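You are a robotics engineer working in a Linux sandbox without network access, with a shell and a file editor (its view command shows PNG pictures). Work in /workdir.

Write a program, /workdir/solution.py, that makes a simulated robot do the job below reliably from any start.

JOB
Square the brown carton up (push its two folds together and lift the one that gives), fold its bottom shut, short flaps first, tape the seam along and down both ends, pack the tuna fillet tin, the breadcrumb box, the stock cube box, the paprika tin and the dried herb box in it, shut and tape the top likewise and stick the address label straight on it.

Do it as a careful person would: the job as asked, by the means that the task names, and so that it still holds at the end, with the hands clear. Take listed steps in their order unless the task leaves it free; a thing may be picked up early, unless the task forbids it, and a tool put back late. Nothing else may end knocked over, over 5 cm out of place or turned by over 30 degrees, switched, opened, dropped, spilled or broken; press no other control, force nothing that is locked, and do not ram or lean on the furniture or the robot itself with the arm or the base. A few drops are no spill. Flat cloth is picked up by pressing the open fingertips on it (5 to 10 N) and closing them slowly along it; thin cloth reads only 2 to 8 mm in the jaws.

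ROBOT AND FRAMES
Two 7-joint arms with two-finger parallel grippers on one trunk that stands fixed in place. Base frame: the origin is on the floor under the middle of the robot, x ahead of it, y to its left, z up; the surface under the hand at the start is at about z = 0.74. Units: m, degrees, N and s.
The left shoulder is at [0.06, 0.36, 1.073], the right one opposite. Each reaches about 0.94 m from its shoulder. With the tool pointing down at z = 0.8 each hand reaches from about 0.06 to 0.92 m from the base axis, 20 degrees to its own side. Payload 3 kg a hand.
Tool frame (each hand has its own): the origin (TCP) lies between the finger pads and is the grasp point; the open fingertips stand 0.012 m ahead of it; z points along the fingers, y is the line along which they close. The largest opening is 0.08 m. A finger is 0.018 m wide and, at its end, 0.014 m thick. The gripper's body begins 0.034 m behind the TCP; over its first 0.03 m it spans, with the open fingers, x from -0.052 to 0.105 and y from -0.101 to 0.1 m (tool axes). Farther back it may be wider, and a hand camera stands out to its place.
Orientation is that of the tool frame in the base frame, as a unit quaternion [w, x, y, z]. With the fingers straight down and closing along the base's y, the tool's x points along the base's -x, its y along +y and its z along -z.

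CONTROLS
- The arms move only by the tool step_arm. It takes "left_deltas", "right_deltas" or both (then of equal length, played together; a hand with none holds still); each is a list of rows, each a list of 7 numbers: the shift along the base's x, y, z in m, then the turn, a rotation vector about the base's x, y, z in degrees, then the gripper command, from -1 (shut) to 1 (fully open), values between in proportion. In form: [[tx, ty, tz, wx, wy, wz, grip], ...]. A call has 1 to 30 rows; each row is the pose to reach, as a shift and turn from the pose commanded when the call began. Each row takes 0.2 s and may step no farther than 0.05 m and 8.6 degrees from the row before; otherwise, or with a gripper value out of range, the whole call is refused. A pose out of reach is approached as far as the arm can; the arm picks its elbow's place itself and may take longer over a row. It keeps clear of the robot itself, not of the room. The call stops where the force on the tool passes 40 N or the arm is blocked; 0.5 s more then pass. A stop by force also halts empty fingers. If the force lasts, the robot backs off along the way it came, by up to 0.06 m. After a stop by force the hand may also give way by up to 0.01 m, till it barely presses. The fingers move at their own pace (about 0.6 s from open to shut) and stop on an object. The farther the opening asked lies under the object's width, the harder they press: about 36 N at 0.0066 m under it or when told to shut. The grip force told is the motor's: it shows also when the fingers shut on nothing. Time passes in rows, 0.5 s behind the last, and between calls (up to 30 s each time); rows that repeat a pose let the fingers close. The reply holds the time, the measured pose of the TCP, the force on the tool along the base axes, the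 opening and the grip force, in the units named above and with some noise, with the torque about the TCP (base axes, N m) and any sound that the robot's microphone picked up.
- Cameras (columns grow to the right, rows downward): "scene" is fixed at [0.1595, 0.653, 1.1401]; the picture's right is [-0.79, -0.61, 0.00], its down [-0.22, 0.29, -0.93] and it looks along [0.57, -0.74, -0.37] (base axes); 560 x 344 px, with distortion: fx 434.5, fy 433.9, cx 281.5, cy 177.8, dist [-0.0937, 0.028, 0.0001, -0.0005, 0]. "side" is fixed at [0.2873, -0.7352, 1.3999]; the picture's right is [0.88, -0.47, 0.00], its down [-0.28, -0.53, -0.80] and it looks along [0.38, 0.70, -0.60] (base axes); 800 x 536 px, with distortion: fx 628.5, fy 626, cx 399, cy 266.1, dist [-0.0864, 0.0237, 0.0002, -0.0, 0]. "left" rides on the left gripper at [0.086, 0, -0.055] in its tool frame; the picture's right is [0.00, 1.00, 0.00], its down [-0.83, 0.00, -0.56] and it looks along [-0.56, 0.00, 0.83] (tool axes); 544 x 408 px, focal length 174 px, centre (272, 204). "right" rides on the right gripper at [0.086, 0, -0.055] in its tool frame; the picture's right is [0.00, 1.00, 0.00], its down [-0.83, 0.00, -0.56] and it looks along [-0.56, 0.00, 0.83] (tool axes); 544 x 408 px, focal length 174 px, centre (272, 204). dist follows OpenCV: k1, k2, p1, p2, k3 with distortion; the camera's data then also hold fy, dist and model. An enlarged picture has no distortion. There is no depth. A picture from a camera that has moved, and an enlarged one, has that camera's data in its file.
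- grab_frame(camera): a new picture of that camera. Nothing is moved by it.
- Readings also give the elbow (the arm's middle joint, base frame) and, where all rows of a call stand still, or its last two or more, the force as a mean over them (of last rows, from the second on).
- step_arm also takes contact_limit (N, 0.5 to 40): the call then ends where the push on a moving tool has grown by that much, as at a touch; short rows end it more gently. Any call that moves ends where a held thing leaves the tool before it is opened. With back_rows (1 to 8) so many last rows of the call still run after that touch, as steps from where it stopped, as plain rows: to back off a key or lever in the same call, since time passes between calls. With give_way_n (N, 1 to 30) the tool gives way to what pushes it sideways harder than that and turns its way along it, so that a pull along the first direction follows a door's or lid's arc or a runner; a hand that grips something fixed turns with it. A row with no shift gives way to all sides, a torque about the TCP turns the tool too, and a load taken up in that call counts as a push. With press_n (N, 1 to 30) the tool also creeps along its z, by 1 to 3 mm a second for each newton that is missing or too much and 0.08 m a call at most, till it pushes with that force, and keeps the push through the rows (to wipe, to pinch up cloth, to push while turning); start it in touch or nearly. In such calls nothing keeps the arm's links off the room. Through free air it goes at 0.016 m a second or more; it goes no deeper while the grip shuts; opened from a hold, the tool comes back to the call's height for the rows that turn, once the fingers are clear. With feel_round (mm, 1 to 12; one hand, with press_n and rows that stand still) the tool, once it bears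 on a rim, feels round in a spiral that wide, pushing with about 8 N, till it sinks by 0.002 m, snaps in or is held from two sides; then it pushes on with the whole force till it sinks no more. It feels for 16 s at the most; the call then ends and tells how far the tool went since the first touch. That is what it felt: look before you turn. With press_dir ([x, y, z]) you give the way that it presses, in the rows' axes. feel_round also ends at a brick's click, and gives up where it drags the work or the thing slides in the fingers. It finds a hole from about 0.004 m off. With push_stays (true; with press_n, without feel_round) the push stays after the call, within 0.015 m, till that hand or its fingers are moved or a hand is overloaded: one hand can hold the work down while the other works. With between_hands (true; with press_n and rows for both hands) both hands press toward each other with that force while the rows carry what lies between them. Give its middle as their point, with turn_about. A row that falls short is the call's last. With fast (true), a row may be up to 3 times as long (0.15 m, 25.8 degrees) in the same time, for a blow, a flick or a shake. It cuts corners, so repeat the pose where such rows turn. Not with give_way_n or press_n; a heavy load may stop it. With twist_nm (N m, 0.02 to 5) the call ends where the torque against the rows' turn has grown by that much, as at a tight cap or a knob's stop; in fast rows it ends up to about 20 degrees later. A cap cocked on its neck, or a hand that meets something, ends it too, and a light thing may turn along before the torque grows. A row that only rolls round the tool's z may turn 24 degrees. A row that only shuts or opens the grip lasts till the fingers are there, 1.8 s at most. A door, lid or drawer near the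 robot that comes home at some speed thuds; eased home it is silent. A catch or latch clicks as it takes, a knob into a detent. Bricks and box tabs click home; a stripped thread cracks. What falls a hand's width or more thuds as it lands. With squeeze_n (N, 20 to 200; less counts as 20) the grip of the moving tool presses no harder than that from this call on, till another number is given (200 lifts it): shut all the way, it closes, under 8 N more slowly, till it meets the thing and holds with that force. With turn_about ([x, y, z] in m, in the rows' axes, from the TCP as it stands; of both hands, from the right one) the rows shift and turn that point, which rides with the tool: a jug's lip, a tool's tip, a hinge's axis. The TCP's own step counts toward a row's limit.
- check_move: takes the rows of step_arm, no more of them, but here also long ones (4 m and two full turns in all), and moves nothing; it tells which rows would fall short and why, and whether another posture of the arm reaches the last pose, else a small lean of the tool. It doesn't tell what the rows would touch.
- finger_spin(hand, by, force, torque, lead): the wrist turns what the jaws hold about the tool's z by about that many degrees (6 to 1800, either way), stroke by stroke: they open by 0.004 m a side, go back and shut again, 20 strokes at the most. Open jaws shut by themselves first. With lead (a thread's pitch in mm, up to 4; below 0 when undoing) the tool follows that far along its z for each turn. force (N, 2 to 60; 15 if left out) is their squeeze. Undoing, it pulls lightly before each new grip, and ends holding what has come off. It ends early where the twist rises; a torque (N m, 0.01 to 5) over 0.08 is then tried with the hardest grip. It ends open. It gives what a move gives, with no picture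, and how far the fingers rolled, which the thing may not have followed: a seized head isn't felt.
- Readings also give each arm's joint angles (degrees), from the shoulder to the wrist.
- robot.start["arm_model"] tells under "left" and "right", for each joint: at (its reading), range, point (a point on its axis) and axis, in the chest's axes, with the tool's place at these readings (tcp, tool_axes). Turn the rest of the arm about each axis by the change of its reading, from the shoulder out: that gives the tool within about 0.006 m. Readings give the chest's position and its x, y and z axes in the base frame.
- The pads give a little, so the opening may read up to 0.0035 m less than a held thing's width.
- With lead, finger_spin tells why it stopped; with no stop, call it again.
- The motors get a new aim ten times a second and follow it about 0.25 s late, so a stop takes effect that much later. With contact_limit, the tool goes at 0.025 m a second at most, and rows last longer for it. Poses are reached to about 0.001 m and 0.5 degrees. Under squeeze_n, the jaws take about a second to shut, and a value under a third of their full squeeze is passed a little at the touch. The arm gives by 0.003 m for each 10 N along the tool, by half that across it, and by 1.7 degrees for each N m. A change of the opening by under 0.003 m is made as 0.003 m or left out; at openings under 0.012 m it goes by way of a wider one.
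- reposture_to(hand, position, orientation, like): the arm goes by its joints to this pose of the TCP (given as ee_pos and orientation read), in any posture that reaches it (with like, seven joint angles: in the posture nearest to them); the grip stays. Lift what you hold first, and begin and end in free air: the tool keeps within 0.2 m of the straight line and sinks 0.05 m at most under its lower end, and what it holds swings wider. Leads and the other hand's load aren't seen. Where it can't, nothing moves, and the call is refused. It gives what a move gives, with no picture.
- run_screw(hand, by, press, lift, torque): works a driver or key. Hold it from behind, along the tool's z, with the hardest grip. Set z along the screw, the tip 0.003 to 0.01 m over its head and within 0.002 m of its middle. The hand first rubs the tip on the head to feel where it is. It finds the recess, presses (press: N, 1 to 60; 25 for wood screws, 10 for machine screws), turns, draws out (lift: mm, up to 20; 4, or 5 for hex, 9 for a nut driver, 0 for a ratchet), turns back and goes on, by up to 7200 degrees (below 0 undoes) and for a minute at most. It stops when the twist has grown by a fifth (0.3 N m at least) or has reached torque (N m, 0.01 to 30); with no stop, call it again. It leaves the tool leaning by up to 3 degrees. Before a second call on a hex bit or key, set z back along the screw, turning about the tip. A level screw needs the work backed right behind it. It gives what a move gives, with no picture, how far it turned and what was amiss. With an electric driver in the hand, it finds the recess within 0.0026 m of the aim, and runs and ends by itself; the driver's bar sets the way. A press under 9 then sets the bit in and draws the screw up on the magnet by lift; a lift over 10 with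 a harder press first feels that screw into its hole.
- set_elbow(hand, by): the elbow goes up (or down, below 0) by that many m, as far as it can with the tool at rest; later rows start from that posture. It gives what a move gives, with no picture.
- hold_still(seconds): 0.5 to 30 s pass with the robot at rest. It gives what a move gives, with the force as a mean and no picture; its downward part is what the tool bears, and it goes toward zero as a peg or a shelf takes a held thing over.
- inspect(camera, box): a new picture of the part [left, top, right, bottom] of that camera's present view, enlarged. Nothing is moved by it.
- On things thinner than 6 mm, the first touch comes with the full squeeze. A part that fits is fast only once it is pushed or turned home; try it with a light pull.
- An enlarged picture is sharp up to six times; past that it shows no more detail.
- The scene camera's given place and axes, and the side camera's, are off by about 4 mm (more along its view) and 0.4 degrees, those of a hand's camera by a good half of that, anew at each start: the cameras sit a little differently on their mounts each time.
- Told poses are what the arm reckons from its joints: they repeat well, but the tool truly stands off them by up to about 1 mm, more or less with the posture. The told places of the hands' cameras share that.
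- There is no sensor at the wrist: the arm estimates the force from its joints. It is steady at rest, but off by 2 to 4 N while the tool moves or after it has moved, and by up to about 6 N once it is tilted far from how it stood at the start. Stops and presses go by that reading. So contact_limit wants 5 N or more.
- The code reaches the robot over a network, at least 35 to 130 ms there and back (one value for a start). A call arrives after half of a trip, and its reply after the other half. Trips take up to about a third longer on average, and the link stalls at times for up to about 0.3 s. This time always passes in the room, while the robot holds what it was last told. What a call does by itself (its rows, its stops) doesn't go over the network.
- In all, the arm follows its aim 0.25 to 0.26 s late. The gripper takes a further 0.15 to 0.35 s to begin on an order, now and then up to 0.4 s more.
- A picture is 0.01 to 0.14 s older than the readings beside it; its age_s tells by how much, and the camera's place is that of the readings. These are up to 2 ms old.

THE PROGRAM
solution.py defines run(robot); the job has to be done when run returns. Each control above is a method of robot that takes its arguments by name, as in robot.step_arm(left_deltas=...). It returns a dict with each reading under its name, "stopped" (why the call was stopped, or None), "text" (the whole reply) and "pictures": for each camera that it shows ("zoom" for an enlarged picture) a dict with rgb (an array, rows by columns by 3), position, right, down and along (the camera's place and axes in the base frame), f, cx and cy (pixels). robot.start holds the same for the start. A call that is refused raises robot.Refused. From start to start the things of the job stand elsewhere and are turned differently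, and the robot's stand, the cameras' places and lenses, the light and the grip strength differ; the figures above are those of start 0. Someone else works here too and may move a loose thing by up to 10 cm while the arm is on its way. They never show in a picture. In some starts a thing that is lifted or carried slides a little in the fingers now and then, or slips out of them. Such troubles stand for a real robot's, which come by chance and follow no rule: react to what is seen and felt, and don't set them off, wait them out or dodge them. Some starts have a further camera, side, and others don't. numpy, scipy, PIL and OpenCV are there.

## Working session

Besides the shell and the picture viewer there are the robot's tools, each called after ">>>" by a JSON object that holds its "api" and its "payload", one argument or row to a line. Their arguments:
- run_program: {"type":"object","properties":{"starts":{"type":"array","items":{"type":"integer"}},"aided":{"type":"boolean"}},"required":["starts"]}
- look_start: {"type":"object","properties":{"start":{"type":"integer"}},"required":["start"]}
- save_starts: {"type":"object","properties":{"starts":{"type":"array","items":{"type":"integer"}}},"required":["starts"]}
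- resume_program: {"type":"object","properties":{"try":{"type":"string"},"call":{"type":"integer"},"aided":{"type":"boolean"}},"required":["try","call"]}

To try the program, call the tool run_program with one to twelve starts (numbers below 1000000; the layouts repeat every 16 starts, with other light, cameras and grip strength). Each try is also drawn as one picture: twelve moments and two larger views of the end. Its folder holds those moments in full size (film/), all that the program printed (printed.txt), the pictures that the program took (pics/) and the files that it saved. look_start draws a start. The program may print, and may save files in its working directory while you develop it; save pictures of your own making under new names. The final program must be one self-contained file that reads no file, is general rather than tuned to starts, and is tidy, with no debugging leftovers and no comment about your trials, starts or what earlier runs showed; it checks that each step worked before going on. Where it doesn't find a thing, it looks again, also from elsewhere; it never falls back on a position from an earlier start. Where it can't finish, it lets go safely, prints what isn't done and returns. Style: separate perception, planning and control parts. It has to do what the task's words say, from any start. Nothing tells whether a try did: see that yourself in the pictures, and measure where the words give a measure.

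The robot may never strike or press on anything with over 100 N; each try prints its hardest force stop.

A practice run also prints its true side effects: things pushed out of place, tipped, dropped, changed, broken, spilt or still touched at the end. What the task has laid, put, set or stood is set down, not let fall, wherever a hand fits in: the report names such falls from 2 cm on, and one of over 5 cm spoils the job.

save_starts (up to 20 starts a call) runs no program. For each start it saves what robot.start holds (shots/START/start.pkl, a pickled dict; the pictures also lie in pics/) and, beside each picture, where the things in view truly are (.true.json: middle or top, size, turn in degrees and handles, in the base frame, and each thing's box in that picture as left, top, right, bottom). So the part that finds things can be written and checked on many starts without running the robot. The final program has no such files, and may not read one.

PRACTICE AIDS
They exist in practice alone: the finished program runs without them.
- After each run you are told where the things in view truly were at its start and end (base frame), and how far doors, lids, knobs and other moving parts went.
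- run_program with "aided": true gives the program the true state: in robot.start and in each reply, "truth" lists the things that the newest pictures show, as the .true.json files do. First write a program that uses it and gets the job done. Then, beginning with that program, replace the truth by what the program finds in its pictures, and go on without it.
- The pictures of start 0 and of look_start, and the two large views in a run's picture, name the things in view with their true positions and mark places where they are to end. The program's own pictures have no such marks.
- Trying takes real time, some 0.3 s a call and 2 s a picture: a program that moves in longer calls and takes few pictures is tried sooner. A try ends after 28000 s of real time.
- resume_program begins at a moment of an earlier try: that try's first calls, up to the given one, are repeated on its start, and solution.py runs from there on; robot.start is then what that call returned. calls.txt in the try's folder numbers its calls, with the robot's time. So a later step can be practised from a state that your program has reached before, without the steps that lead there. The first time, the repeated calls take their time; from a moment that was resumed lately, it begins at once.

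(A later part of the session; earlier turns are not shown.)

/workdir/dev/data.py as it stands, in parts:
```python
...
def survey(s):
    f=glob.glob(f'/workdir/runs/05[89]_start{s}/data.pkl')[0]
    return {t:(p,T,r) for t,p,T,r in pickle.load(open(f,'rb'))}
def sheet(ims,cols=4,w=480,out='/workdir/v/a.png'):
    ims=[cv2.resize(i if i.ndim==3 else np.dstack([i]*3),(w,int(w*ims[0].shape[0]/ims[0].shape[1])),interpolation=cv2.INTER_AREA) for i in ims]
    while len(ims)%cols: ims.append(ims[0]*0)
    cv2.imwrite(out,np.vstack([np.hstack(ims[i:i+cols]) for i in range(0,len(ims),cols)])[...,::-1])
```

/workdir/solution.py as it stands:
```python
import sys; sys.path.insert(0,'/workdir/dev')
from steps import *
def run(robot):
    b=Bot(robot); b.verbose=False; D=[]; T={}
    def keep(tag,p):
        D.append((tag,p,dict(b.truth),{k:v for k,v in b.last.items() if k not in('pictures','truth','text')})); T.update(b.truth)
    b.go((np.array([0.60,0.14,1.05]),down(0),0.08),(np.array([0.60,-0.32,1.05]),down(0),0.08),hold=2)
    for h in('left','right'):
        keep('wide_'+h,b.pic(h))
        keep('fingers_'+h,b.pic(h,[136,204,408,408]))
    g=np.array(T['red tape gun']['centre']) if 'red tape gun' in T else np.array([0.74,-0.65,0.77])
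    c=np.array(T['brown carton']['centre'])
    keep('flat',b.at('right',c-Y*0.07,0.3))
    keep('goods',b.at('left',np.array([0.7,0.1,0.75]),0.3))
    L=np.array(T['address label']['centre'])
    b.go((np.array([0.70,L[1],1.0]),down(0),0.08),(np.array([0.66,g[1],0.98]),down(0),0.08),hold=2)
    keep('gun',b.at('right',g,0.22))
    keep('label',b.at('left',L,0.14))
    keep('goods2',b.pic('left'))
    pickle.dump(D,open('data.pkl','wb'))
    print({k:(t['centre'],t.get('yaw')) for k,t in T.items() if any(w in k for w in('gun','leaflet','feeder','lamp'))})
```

```bash
cd /workdir; for r in 020 025 028 042 046 047 048 054 055 056; do echo "=== $r"; cat runs/${r}_*/solution.py; done; cat dev/data.py dev/t_goods.py dev/layouts.py
```

```text
=== 020
import sys; sys.path.insert(0,'/workdir/dev')
from steps import *
def run(robot):
    b=Bot(robot); b.verbose=False
    c,u,w=carton(b,'side')
    slide(b,c,u,(0.655,-0.13))
    c,u,w=carton(b,'scene')
    square(b,c,u,w,152,lambda t: walls(b,t))
    b.state('scene')
=== 025
import sys; sys.path.insert(0,'/workdir/dev')
from steps import *
def run(robot):
    b=Bot(robot); b.verbose=False; log=lambda t: hinges(b,tag=t)
    c,u,w=carton(b,'scene')
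    stand(b,c,u,w,(0.665,-0.17))
    b.mv('right',(b.pos('right')+Z*0.03,down(80)))
    for e in (-1,1):
        m,a,s=upright(b); n=np.cross(Z,s); n=-e*n*np.sign(n@a)
        short_flap(b,'right',m+a*e*0.11+Z*0.042,n,a,-Y,135,log)
    m,a,s=upright(b)
    b.mv('right',(b.pos('right')-Y*0.1,))
    b.mv('left',(np.array([0.65,0.05,1.08]),down(-80)))
    long_flaps(b,m,a,m[2]+0.0455,0,log)
    upright(b)
=== 028
import sys; sys.path.insert(0,'/workdir/dev')
from steps import *
def run(robot):
    b=Bot(robot); b.verbose=False; log=lambda t: hinges(b,tag=t)
    b.go((np.array([0.65,0.05,1.08]),down(-80)),(b.pos('right')+Z*0.03-Y*0.05,down(80)))
    m,a,s=upright(b)
    splay(b,m,a,m[2]+0.0455,(80,))
    b.mv('left',(np.array([0.6,0.2,1.1]),))
    for e in (-1,1):
        m,a,s=upright(b); n=np.cross(Z,s); n=-e*n*np.sign(n@a)
        short_flap(b,'right',m+a*e*0.11+Z*0.042,n,a,-Y,125,log)
    m,a,s=upright(b)
    close_long(b,m,a,m[2]+0.0455,-42,log)
    upright(b)
=== 042
import sys; sys.path.insert(0,'/workdir/dev')
from steps import *
def run(robot):
    b=Bot(robot); b.verbose=False
    c=np.array([0.664,-0.187,0.912]); a=rot(Z,1)@X; s=np.cross(Z,a)
    log=lambda t: tapes(b,t,'side',(0.66,-0.3,0.85),0.4)
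    p=b.pos('right')
    b.mv('right',(p-a*0.04,),v=0.01)
    b.mv('right',(p-a*0.04+Z*0.1-s*0.2,))
    b.mv('left',(b.pos('left')+Z*0.05+s*0.05,),(b.pos('left')+Z*0.15+s*0.2,))
    g=np.array([0.70,-0.551,0.766])
    b.mv('right',(g+Z*0.25,down(0)),(g+Z*0.02,)); log('over')
    b.mv('right',(g+Z*0.001,),v=0.004,hold=1); log('down')
    b.mv('right',(None,None,0.05),hold=3); b.mv('right',(g+Z*0.25,)); log('gun back')
    T=hinges(b,'side',tag='pre'); print(T.get('brown carton'))
    m=c-Z*0.0455
    log=lambda t: hinges(b,'side',(0.66,-0.2,0.85),0.4,t)
    P=m-a*0.03+Z*0.003; Q=np.array([0.67,-0.19,0.742+0.1118+0.03])
    quarter(b,P,Q,a,-50,0.742+0.2,log,a2=X)
    m=Q-Z*0.03-X*0.003
    P=m-X*0.024+Z*0.04; Q=np.array([0.66+0.04,-0.19,0.742+0.049+0.024])
    quarter(b,P,Q,X,-80,0.742+0.19,log)
    T=hinges(b,'side',tag='end'); 
    for t in T.values():
        if 'carton' in t['name']: print(t)
=== 046
import sys; sys.path.insert(0,'/workdir/dev')
from steps import *
def things(b,tag):
    b.pic('right'); T=b.truth
    print(tag,{k[:6]:(t['centre'],t['yaw'],t.get('tilt')) for k,t in T.items() if k.endswith(('tin','box','carton'))},[l for l in b.last['text'].split('\n') if 'hear' in l.lower()])
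def run(robot):
    b=Bot(robot); b.verbose=False
    m=np.array([0.6635,-0.19,0.789]); a=rot(Z,-1)@X; s=np.cross(Z,a)
    home={'left':np.array([0.45,0.45,1.05]),'right':np.array([0.55,-0.45,1.05])}
    b.mv('left',(home['left'],down(0)))
    for h,p,yaw,hgt,w,x,z,py,off in (('right',(0.571,0.208),-45,0.027,0.055,0.053,0,0,0),('left',(0.733,0.211),-87,0.032,0.052,-0.052,0,-180,0),('right',(0.557,0.097),-2,0.024,0.068,0.058,0.7765,0,0.008),('right',(0.637,0.083),-3,0.03,0.066,-0.015,0.7815,0,0),('right',(0.75,0.07),1,0.026,0.06,0.028,0.7765,0,0)):
        R=down(yaw); P=np.array([*p,0.74+hgt])+R[:,0]*off
        b.mv(h,(P+Z*0.2,R,min(0.08,w+0.02)),(P+Z*0.03,)); b.mv(h,(P,),v=0.01,hold=1); b.show('at',(h,))
        b.mv(h,(None,None,0.0),hold=4)
        b.mv(h,(P+Z*0.2,))
        Q=m+a*x; Q[2]=max(0.7915+0.012,z+hgt+0.001); R=down(-1+py+(0.5 if py else 0))
        if py: b.mv(h,(None,down(-130)))
        b.mv(h,(Q+Z*0.16,R),(Q+Z*0.02,)); b.mv(h,(Q,),v=0.005,hold=1); b.show('put',(h,))
        b.mv(h,(None,None,min(0.08,w+0.006)),hold=4)
        b.mv(h,(Q+Z*0.16,))
        if h=='left': b.mv(h,(home[h],down(-90)))
        else:
            things(b,'in')
            if w==0.055: b.mv(h,(home[h],))
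=== 047
import sys; sys.path.insert(0,'/workdir/dev')
from steps import *
def run(robot):
    b=Bot(robot); b.verbose=False
    log=lambda t: hinges(b,'side',(0.66,-0.2,0.85),0.25,t)
    m=np.array([0.664,-0.19,0.789]); a=rot(Z,-1)@X; s=np.cross(Z,a)
    b.mv('right',(b.pos('right')+Z*0.03-Y*0.05,down(80),0.0))
    for e,top,st in ((-1,120,16),(1,110,0)):
        short_flap(b,'right',m+a*e*0.1115+Z*0.042,-e*rot(Z,2.5)@a,a,-Y,top,log,start=st)
    close_hold(b,m,a,0.835,-87,-0.09,0.05,log)
    getgun(b); log('gun')
=== 048
import sys; sys.path.insert(0,'/workdir/dev')
from steps import *
def run(robot):
    b=Bot(robot); b.verbose=False
    def log(t):
        hd=[l for l in b.last['text'].split('\n') if 'hear' in l.lower()]; hinges(b,'side',(0.66,-0.2,0.85),0.25,str(t)+str(hd))
    m=np.array([0.664,-0.19,0.789]); a=rot(Z,-1)@X; s=np.cross(Z,a)
    close_slide(b,m,a,0.835,-87,log)
    m,a,s=upright(b)
    getgun(b)
    stroke(b,np.array([m[0],m[1],0.8368+0.0015]),a,log)
    putgun(b); log('end')
    b.at('scene',np.array([0.66,-0.19,0.83]),0.18)
=== 054
import sys; sys.path.insert(0,'/workdir/dev')
from steps import *
def run(robot):
    b=Bot(robot); b.verbose=False
    a=rot(Z,-1)@X; s=np.cross(Z,a); c=np.array([0.666,-0.191,0.8368]); g=lambda p,phi=-95:gunpose(p-a*0.004+Z*0.002,phi,a)
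    n=c-a*0.1133; F=-140
    def log(t):
        hd=[l[7:] for l in b.last['text'].split('\n') if 'hear' in l.lower()]; F_,T_=b.F('right'),b.T('right')
        print(t,F_[[0,2]],T_[1],b.last['right_opening'],b.F('left'),hd,b.last['stopped'] or ''); return hd
    getgun(b); log('free')
    R=frame(-Z-s,x=s); P=c+s*0.055+a*0.02-R@np.array([0.009,0,0.012])
    b.mv('left',(P+Z*0.05+s*0.06,R,0.06),(P+Z*0.004,)); b.mv('left',(None,),press_n=14,press_dir=[0,0,-1],push_stays=True,hold=8); print(b.pos('left')-P)
    b.mv('right',g(n+a*0.05+Z*0.08-s*0.15,F),g(n+a*0.05+Z*0.03,F)); log('over')
    for x,z in ((50,12),(50,6),(25,6),(5,6),(5,15),(-18,15),(-28,2),(-28,-20)):
        b.mv('right',g(n+a*x/1000+Z*z/1000,F),v=0.005); log((x,z))
    for x in range(-19,0,2):
        b.mv('right',g(n+a*x/1000-Z*0.02,F),v=0.005)
        if log(x): break
    x-=-1
    for z in (-14,-30,-45):
        b.mv('right',g(n+a*x/1000+Z*z/1000,F),v=0.005); log((x,z))
    for phi in (-136,-132,-128,-124,-120):
        b.mv('right',g(n+a*x/1000-Z*0.045,phi),w=3)
        if 'snap' in str(log(phi)): break
    b.mv('right',g(n-a*0.05-Z*0.045,-128),v=0.01); log('away')
    b.mv('right',g(n-a*0.05+Z*0.07-s*0.2,-128)); log('off')
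    b.mv('left',(b.pos('left')+Z*0.05+s*0.05,),(b.pos('left')+Z*0.15+s*0.2,))
    putgun(b)
    b.at('side',np.array([0.56,-0.19,0.8]),0.1)
=== 055
import sys; sys.path.insert(0,'/workdir/dev')
from steps import *
def run(robot):
    b=Bot(robot); b.verbose=True
    L=np.array([0.843,0.168,0.815]); d=rot(Z,-17)@X; sd=np.cross(Z,d); E=L-d*0.057
    def tool(th,d=d): return frame(d*np.cos(np.radians(th))-Z*np.sin(np.radians(th)),x=np.cross(Z,d))
    def log(t,P=L):
        b.at('right',P,0.12); print(t,b.truth.get('address label'))
    p,R=look_pose(np.array([0.72,-0.12,0.93]),L-d*0.04)
    b.mv('right',(np.array([0.6,-0.3,1.05]),down(90),0.08),(p,R))
    R=tool(32); tip=E+d*0.014; P=tip-R[:,2]*0.012
    b.mv('left',(P-d*0.12+Z*0.15,down(-100),0.025),(P-d*0.08+Z*0.06,R),(P-d*0.04,))
    b.mv('left',(P,),v=0.008,hold=1); log('open')
    b.mv('left',(None,None,0.0),hold=5); log('shut')
    b.mv('left',(P-d*0.02+Z*0.01,),v=0.005); log('pull')
    b.mv('left',(P-d*0.05+Z*0.04,),v=0.005); log('pull2')
    b.mv('left',(P-d*0.10+Z*0.1,),v=0.01); log('pull3',L-d*0.08+Z*0.05)
    b.mv('left',(P-d*0.16+Z*0.16,),v=0.01,hold=3); log('pull4',L-d*0.16+Z*0.12)
=== 056
import sys; sys.path.insert(0,'/workdir/dev')
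from steps import *
def run(robot):
    b=Bot(robot); b.verbose=True
    c=np.array([0.665,-0.189,0.8368]); a=rot(Z,-0.5)@X; s=np.cross(Z,a); L=c+s*0.033
    def tool(th,d=a): return frame(d*np.cos(np.radians(th))-Z*np.sin(np.radians(th)),x=np.cross(Z,d))
    def log(t,P=L):
        b.at('side',P+Z*0.02,0.14); print(t,b.truth.get('address label'))
    b.mv('right',(np.array([0.65,-0.25,1.05]),down(90)),(np.array([0.6,-0.5,1.05]),down(45)))
    R=tool(45)
    b.mv('left',(L-a*0.03+Z*0.14,R)); log('over',L+Z*0.06)
    for x,z in ((-0.012,0.10),(-0.012,0.09),(-0.016,0.08),(-0.03,0.065),(-0.042,0.045),(-0.05,0.025)):
        b.mv('left',(L+a*x+Z*z,),v=0.005); log((x,z))
    b.mv('left',(None,None,0.012),hold=4); log('open')
    p=b.cmd['left'][0]
    b.mv('left',(p-a*0.012,),v=0.003); log('back')
    b.mv('left',(p-a*0.03,),v=0.003); log('back')
    b.mv('left',(p-a*0.06+Z*0.05,),v=0.01); log('away')
import pickle,glob,cv2,numpy as np
def survey(s):
    f=glob.glob(f'/workdir/runs/05[89]_start{s}/data.pkl')[0]
    return {t:(p,T,r) for t,p,T,r in pickle.load(open(f,'rb'))}
def sheet(ims,cols=4,w=480,out='/workdir/v/a.png'):
    ims=[cv2.resize(i if i.ndim==3 else np.dstack([i]*3),(w,int(w*ims[0].shape[0]/ims[0].shape[1])),interpolation=cv2.INTER_AREA) for i in ims]
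    while len(ims)%cols: ims.append(ims[0]*0)
    cv2.imwrite(out,np.vstack([np.hstack(ims[i:i+cols]) for i in range(0,len(ims),cols)])[...,::-1])
from data import *
from layouts import things
exec(open('../src/a_geometry.py').read()); exec(open('../src/b_perception.py').read())
np.set_printoptions(precision=1,suppress=True)
ims=[]
for s in range(16):
    D=survey(s); T=things(s); v=View(D['goods'][0]); im=v.picture['rgb'].copy(); o=[]
    print(s,end=' ')
    for n,size in GOODS.items():
        res=[]
        for b in v.outlines(PACKAGING[n],300):
            c=v.on_plane(b.mean(0),TABLE+size[2]/2)
            p,e=fit_outline(v,b,lambda p:Box(np.array([p[0],p[1],TABLE+size[2]/2]),p[2],size).corners(),[(c[0],c[1],y) for y in(0,60,120)])
            res.append((e,p)); cv2.polylines(im,[b.astype(int)],True,(255,255,255))
        res.sort(key=lambda r:r[0])
        if not res: print(n[:4],'none',end=' | '); continue
        e,p=res[0]; print(n[:4],(p[:2]-T[n]['centre'][:2])*1000,round(wrap(p[2]-T[n]['yaw'],180)),round(e*1000,1),round(res[1][0]*1000) if len(res)>1 else '',end=' | ')
    print(); ims.append(im)
sheet(ims)
import json,glob,numpy as np
def things(s):
    T={}
    for f in sorted(glob.glob(f'/workdir/shots/{s}/pics/*.true.json')):
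        for t in json.load(open(f))['things']:
            k=t['name']
            if k in T and np.linalg.norm(np.array(T[k].get('centre',[0,0,0]))-t.get('centre',[0,0,0]))>0.01: k+=str(t['centre'])
            T[k]=t
    return T
if __name__=='__main__':
    import cv2
    ims=[]
    for s in range(16):
        T=things(s); im=np.full((330,500,3),255,np.uint8); P=lambda p:(int(200-p[1]*360),int(310-(p[0]-0.4)*360*1.0))
        cv2.line(im,P((0.5,0.6)),P((0.5,-1)),(0,0,0))
        for k,t in T.items():
            if 'size' not in t or 'centre' not in t: continue
            c=np.array(t['centre'][:2]); y=np.radians(t.get('yaw',0)); u=np.array([np.cos(y),np.sin(y)]); v=np.array([-u[1],u[0]]); sz=t['size']
            if k=='brown carton': c=c+u*0.075; sz=[0.37,0.241]
            q=np.array([P(c+u*sz[0]/2*i+v*sz[1]/2*j) for i,j in((1,1),(1,-1),(-1,-1),(-1,1))])
            cv2.polylines(im,[q],True,(0,0,255) if 'carton' in k else (120,60,0)); 
            if 'can' not in k: cv2.putText(im,k[:4],P(c),0,0.35,(0,0,0))
        cv2.putText(im,str(s),(5,20),0,0.7,(0,0,0)); cv2.line(im,P((0.4,0)),P((0.45,0)),(0,0,0)); ims.append(im)
        g=lambda n:(T[n]['centre'],T[n].get('yaw')) if n in T else None
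        print(s,g('red tape gun'),g('carton leaflet'),g('brown carton'),g('brown carton back wall'),g('label feeder'))
    cv2.imwrite('/workdir/v/a.png',np.vstack([np.hstack(ims[i:i+4]) for i in range(0,16,4)]))
```

View /workdir/start0/pics/000_side.png

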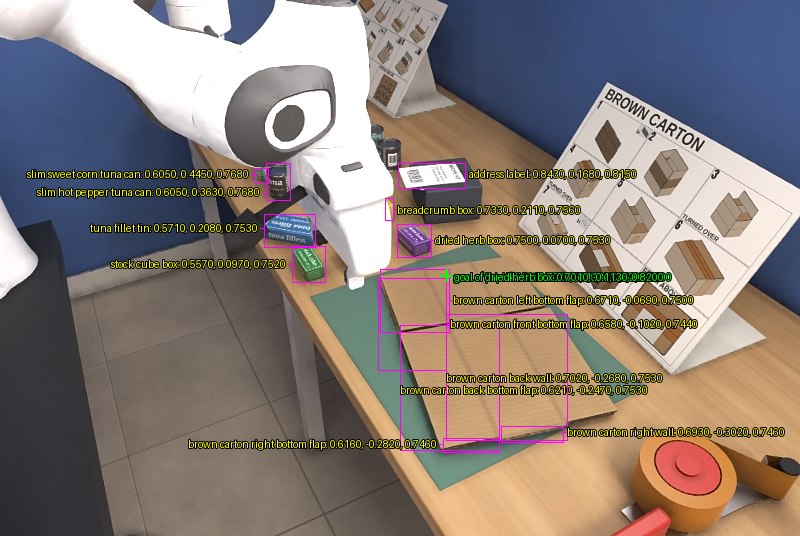

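```bash
cd /workdir/dev; python -c "
from data import *
D=survey(0); print(list(D)); sheet([D[k][0]['rgb'] for k in D],3,544)
for k in D: print(k, np.round(D[k][0]['position'],3), np.round(D[k][0]['along'],2), np.round(D[k][0]['right'],2))
T=D['flat'][1]
for t in (T if isinstance(T,list) else T.values()): print(t)
"
```

```text
['wide_left', 'fingers_left', 'wide_right', 'fingers_right', 'flat', 'goods', 'gun', 'label', 'goods2']
wide_left [0.515 0.14  1.104] [ 0.56 -0.   -0.83] [ 0.  1. -0.]
fingers_left [0.515 0.14  1.104] [ 0.56 -0.   -0.83] [ 0.  1. -0.]
wide_right [ 0.514 -0.32   1.104] [ 0.56 -0.   -0.83] [ 0.  1. -0.]
fingers_right [ 0.514 -0.32   1.104] [ 0.56 -0.   -0.83] [ 0.  1. -0.]
flat [ 0.514 -0.32   1.104] [ 0.56 -0.   -0.83] [ 0.  1. -0.]
goods [0.515 0.14  1.104] [ 0.56 -0.   -0.83] [ 0.  1. -0.]
gun [ 0.575 -0.65   1.034] [ 0.56 -0.   -0.83] [ 0.  1. -0.]
label [0.615 0.168 1.054] [ 0.56 -0.   -0.83] [ 0.  1. -0.]
goods2 [0.615 0.168 1.054] [ 0.56 -0.   -0.83] [ 0.  1. -0.]
{'name': 'brown carton', 'centre': [0.739, -0.123, 0.744], 'size': [0.22, 0.091, 0.004], 'yaw': -105.0, 'tilt': 0, 'foot_top_z': [0.742, 0.745]}
{'name': 'tuna fillet tin', 'centre': [0.571, 0.208, 0.753], 'size': [0.1, 0.055, 0.027], 'yaw': 135.0, 'tilt': 0, 'foot_top_z': [0.74, 0.767]}
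{'name': 'brown carton inside', 'top': [0.701, -0.113, 0.82], 'size': [0.208, 0.138], 'yaw': -105.0}
{'name': 'breadcrumb box', 'centre': [0.733, 0.211, 0.756], 'size': [0.088, 0.052, 0.032], 'yaw': 93.0, 'tilt': 0, 'foot_top_z': [0.74, 0.772]}
{'name': 'stock cube box', 'centre': [0.557, 0.097, 0.752], 'size': [0.068, 0.034, 0.024], 'yaw': -92.0, 'tilt': 0, 'foot_top_z': [0.74, 0.764]}
{'name': 'paprika tin', 'centre': [0.637, 0.083, 0.755], 'size': [0.066, 0.042, 0.03], 'yaw': -93.0, 'tilt': 0, 'foot_top_z': [0.74, 0.77]}
{'name': 'dried herb box', 'centre': [0.75, 0.07, 0.753], 'size': [0.06, 0.036, 0.026], 'yaw': -89.0, 'tilt': 0, 'foot_top_z': [0.74, 0.766]}
{'name': 'address label', 'centre': [0.843, 0.168, 0.815], 'size': [0.076, 0.114, 0.0], 'yaw': -107.0, 'tilt': 0, 'foot_top_z': [0.814, 0.816]}
{'name': 'brown carton right bottom flap', 'centre': [0.616, -0.282, 0.746], 'handles': [[0.593, -0.252, 0.746]], 'moves': 'turns', 'axis': [0.25, 0.97, -0.03], 'pivot': [0.652, -0.292, 0.746], 'now': -0.0, 'shut_open': [90.0, 0.0]}
{'name': 'brown carton back bottom flap', 'centre': [0.621, -0.247, 0.753], 'handles': [[0.583, -0.274, 0.753]], 'moves': 'turns', 'axis': [-0.25, -0.97, 0.0], 'pivot': [0.657, -0.257, 0.753], 'now': 0.0, 'shut_open': [90.0, 0.0]}
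{'name': 'brown carton right wall', 'centre': [0.693, -0.302, 0.746], 'moves': 'turns', 'axis': [-0.97, 0.25, 0.0], 'pivot': [0.712, -0.23, 0.745], 'now': 2.0, 'shut_open': [90.0, 0.0]}
{'name': 'brown carton back wall', 'centre': [0.702, -0.268, 0.753], 'moves': 'turns', 'axis': [-0.97, 0.25, 0.0], 'pivot': [0.674, -0.375, 0.751], 'now': 178.0, 'shut_open': [90.0, 0.0]}
{'name': 'brown carton right top flap', 'centre': [0.77, -0.322, 0.746], 'handles': [[0.799, -0.33, 0.746]], 'moves': 'turns', 'axis': [-0.25, -0.97, 0.03], 'pivot': [0.733, -0.313, 0.746], 'now': -0.0, 'shut_open': [90.0, 0.0]}
{'name': 'brown carton back top flap', 'centre': [0.783, -0.289, 0.753], 'handles': [[0.812, -0.297, 0.753]], 'moves': 'turns', 'axis': [0.25, 0.97, 0.0], 'pivot': [0.746, -0.28, 0.753], 'now': 0.0, 'shut_open': [90.0, 0.0]}
{'name': 'slim hot pepper tuna can', 'centre': [0.605, 0.363, 0.768], 'size': [0.053, 0.053, 0.056], 'yaw': -65.0, 'tilt': 0, 'foot_top_z': [0.74, 0.796]}
{'name': 'slim sweet corn tuna can', 'centre': [0.688, 0.363, 0.768], 'size': [0.053, 0.053, 0.056], 'yaw': -65.0, 'tilt': 0, 'foot_top_z': [0.74, 0.796]}
```

View /workdir/v/a.png

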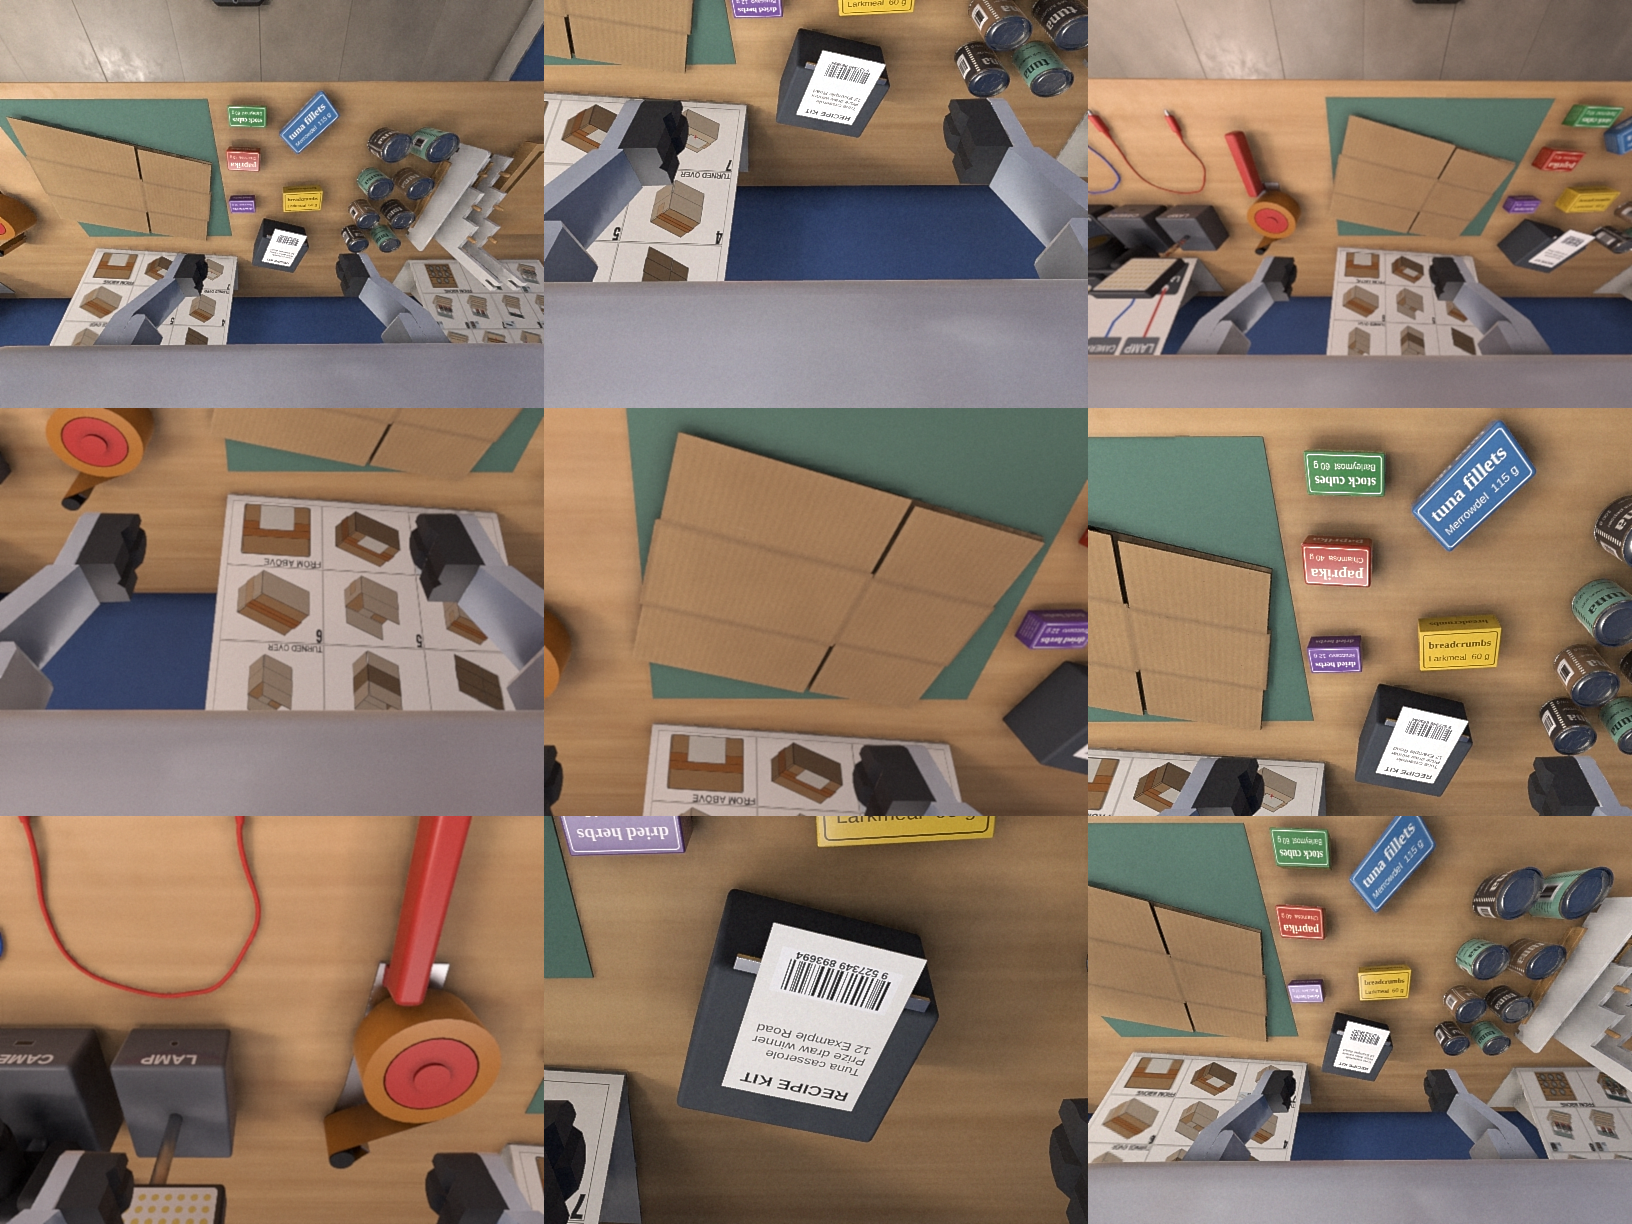

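```bash
cd /workdir/dev; python layouts.py > /tmp/l.txt; cp ../v/a.png ../v/layouts.png; python -c "
from data import *
sheet([survey(s)['wide_right'][0]['rgb'] for s in range(16)],4,480)
"; ls ../runs/056_start0 ../runs/056_start0/pics ../runs/047_start0/pics; ls ../runs
```

```text
../runs/047_start0/pics:
256_right.json
256_right.png
262_zoom.json
262_zoom.png
265_zoom.json
265_zoom.png
269_zoom.json
269_zoom.png
272_zoom.json
272_zoom.png
276_zoom.json
276_zoom.png
279_zoom.json
279_zoom.png
281_zoom.json
281_zoom.png
283_zoom.json
283_zoom.png
287_zoom.json
287_zoom.png
289_zoom.json
289_zoom.png
293_zoom.json
293_zoom.png
295_zoom.json
295_zoom.png
297_zoom.json
297_zoom.png
303_zoom.json
303_zoom.png

../runs/056_start0:
calls.txt
film
film.png
pics
printed.txt
solution.py

../runs/056_start0/pics:
395_zoom.json
395_zoom.png
397_zoom.json
397_zoom.png
399_zoom.json
399_zoom.png
401_zoom.json
401_zoom.png
403_zoom.json
403_zoom.png
405_zoom.json
405_zoom.png
407_zoom.json
407_zoom.png
409_zoom.json
409_zoom.png
411_zoom.json
411_zoom.png
413_zoom.json
413_zoom.png
415_zoom.json
415_zoom.png
002_start0
003_start0
004_start0
005_start0
006_start0
007_start0
008_start0
009_start0
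010_start0
011_start0
012_start0
013_start0
014_start0
015_start0
016_start0
017_start0
018_start0
019_start0
020_start0
021_start0
022_start0
023_start0
024_start0
025_start0
026_start0
027_start0
028_start0
029_start0
030_start0
031_start0
032_start0
033_start0
034_start0
035_start0
036_start0
037_start0
038_start0
039_start0
040_start0
041_start0
042_start0
043_start0
044_start0
045_start0
046_start0
047_start0
048_start0
049_start0
050_start0
051_start0
052_start0
053_start0
054_start0
055_start0
056_start0
057_start0
058_start1
058_start2
058_start3
058_start4
058_start5
058_start6
058_start7
058_start8
059_start0
059_start10
059_start11
059_start12
059_start13
059_start14
059_start15
059_start9
```

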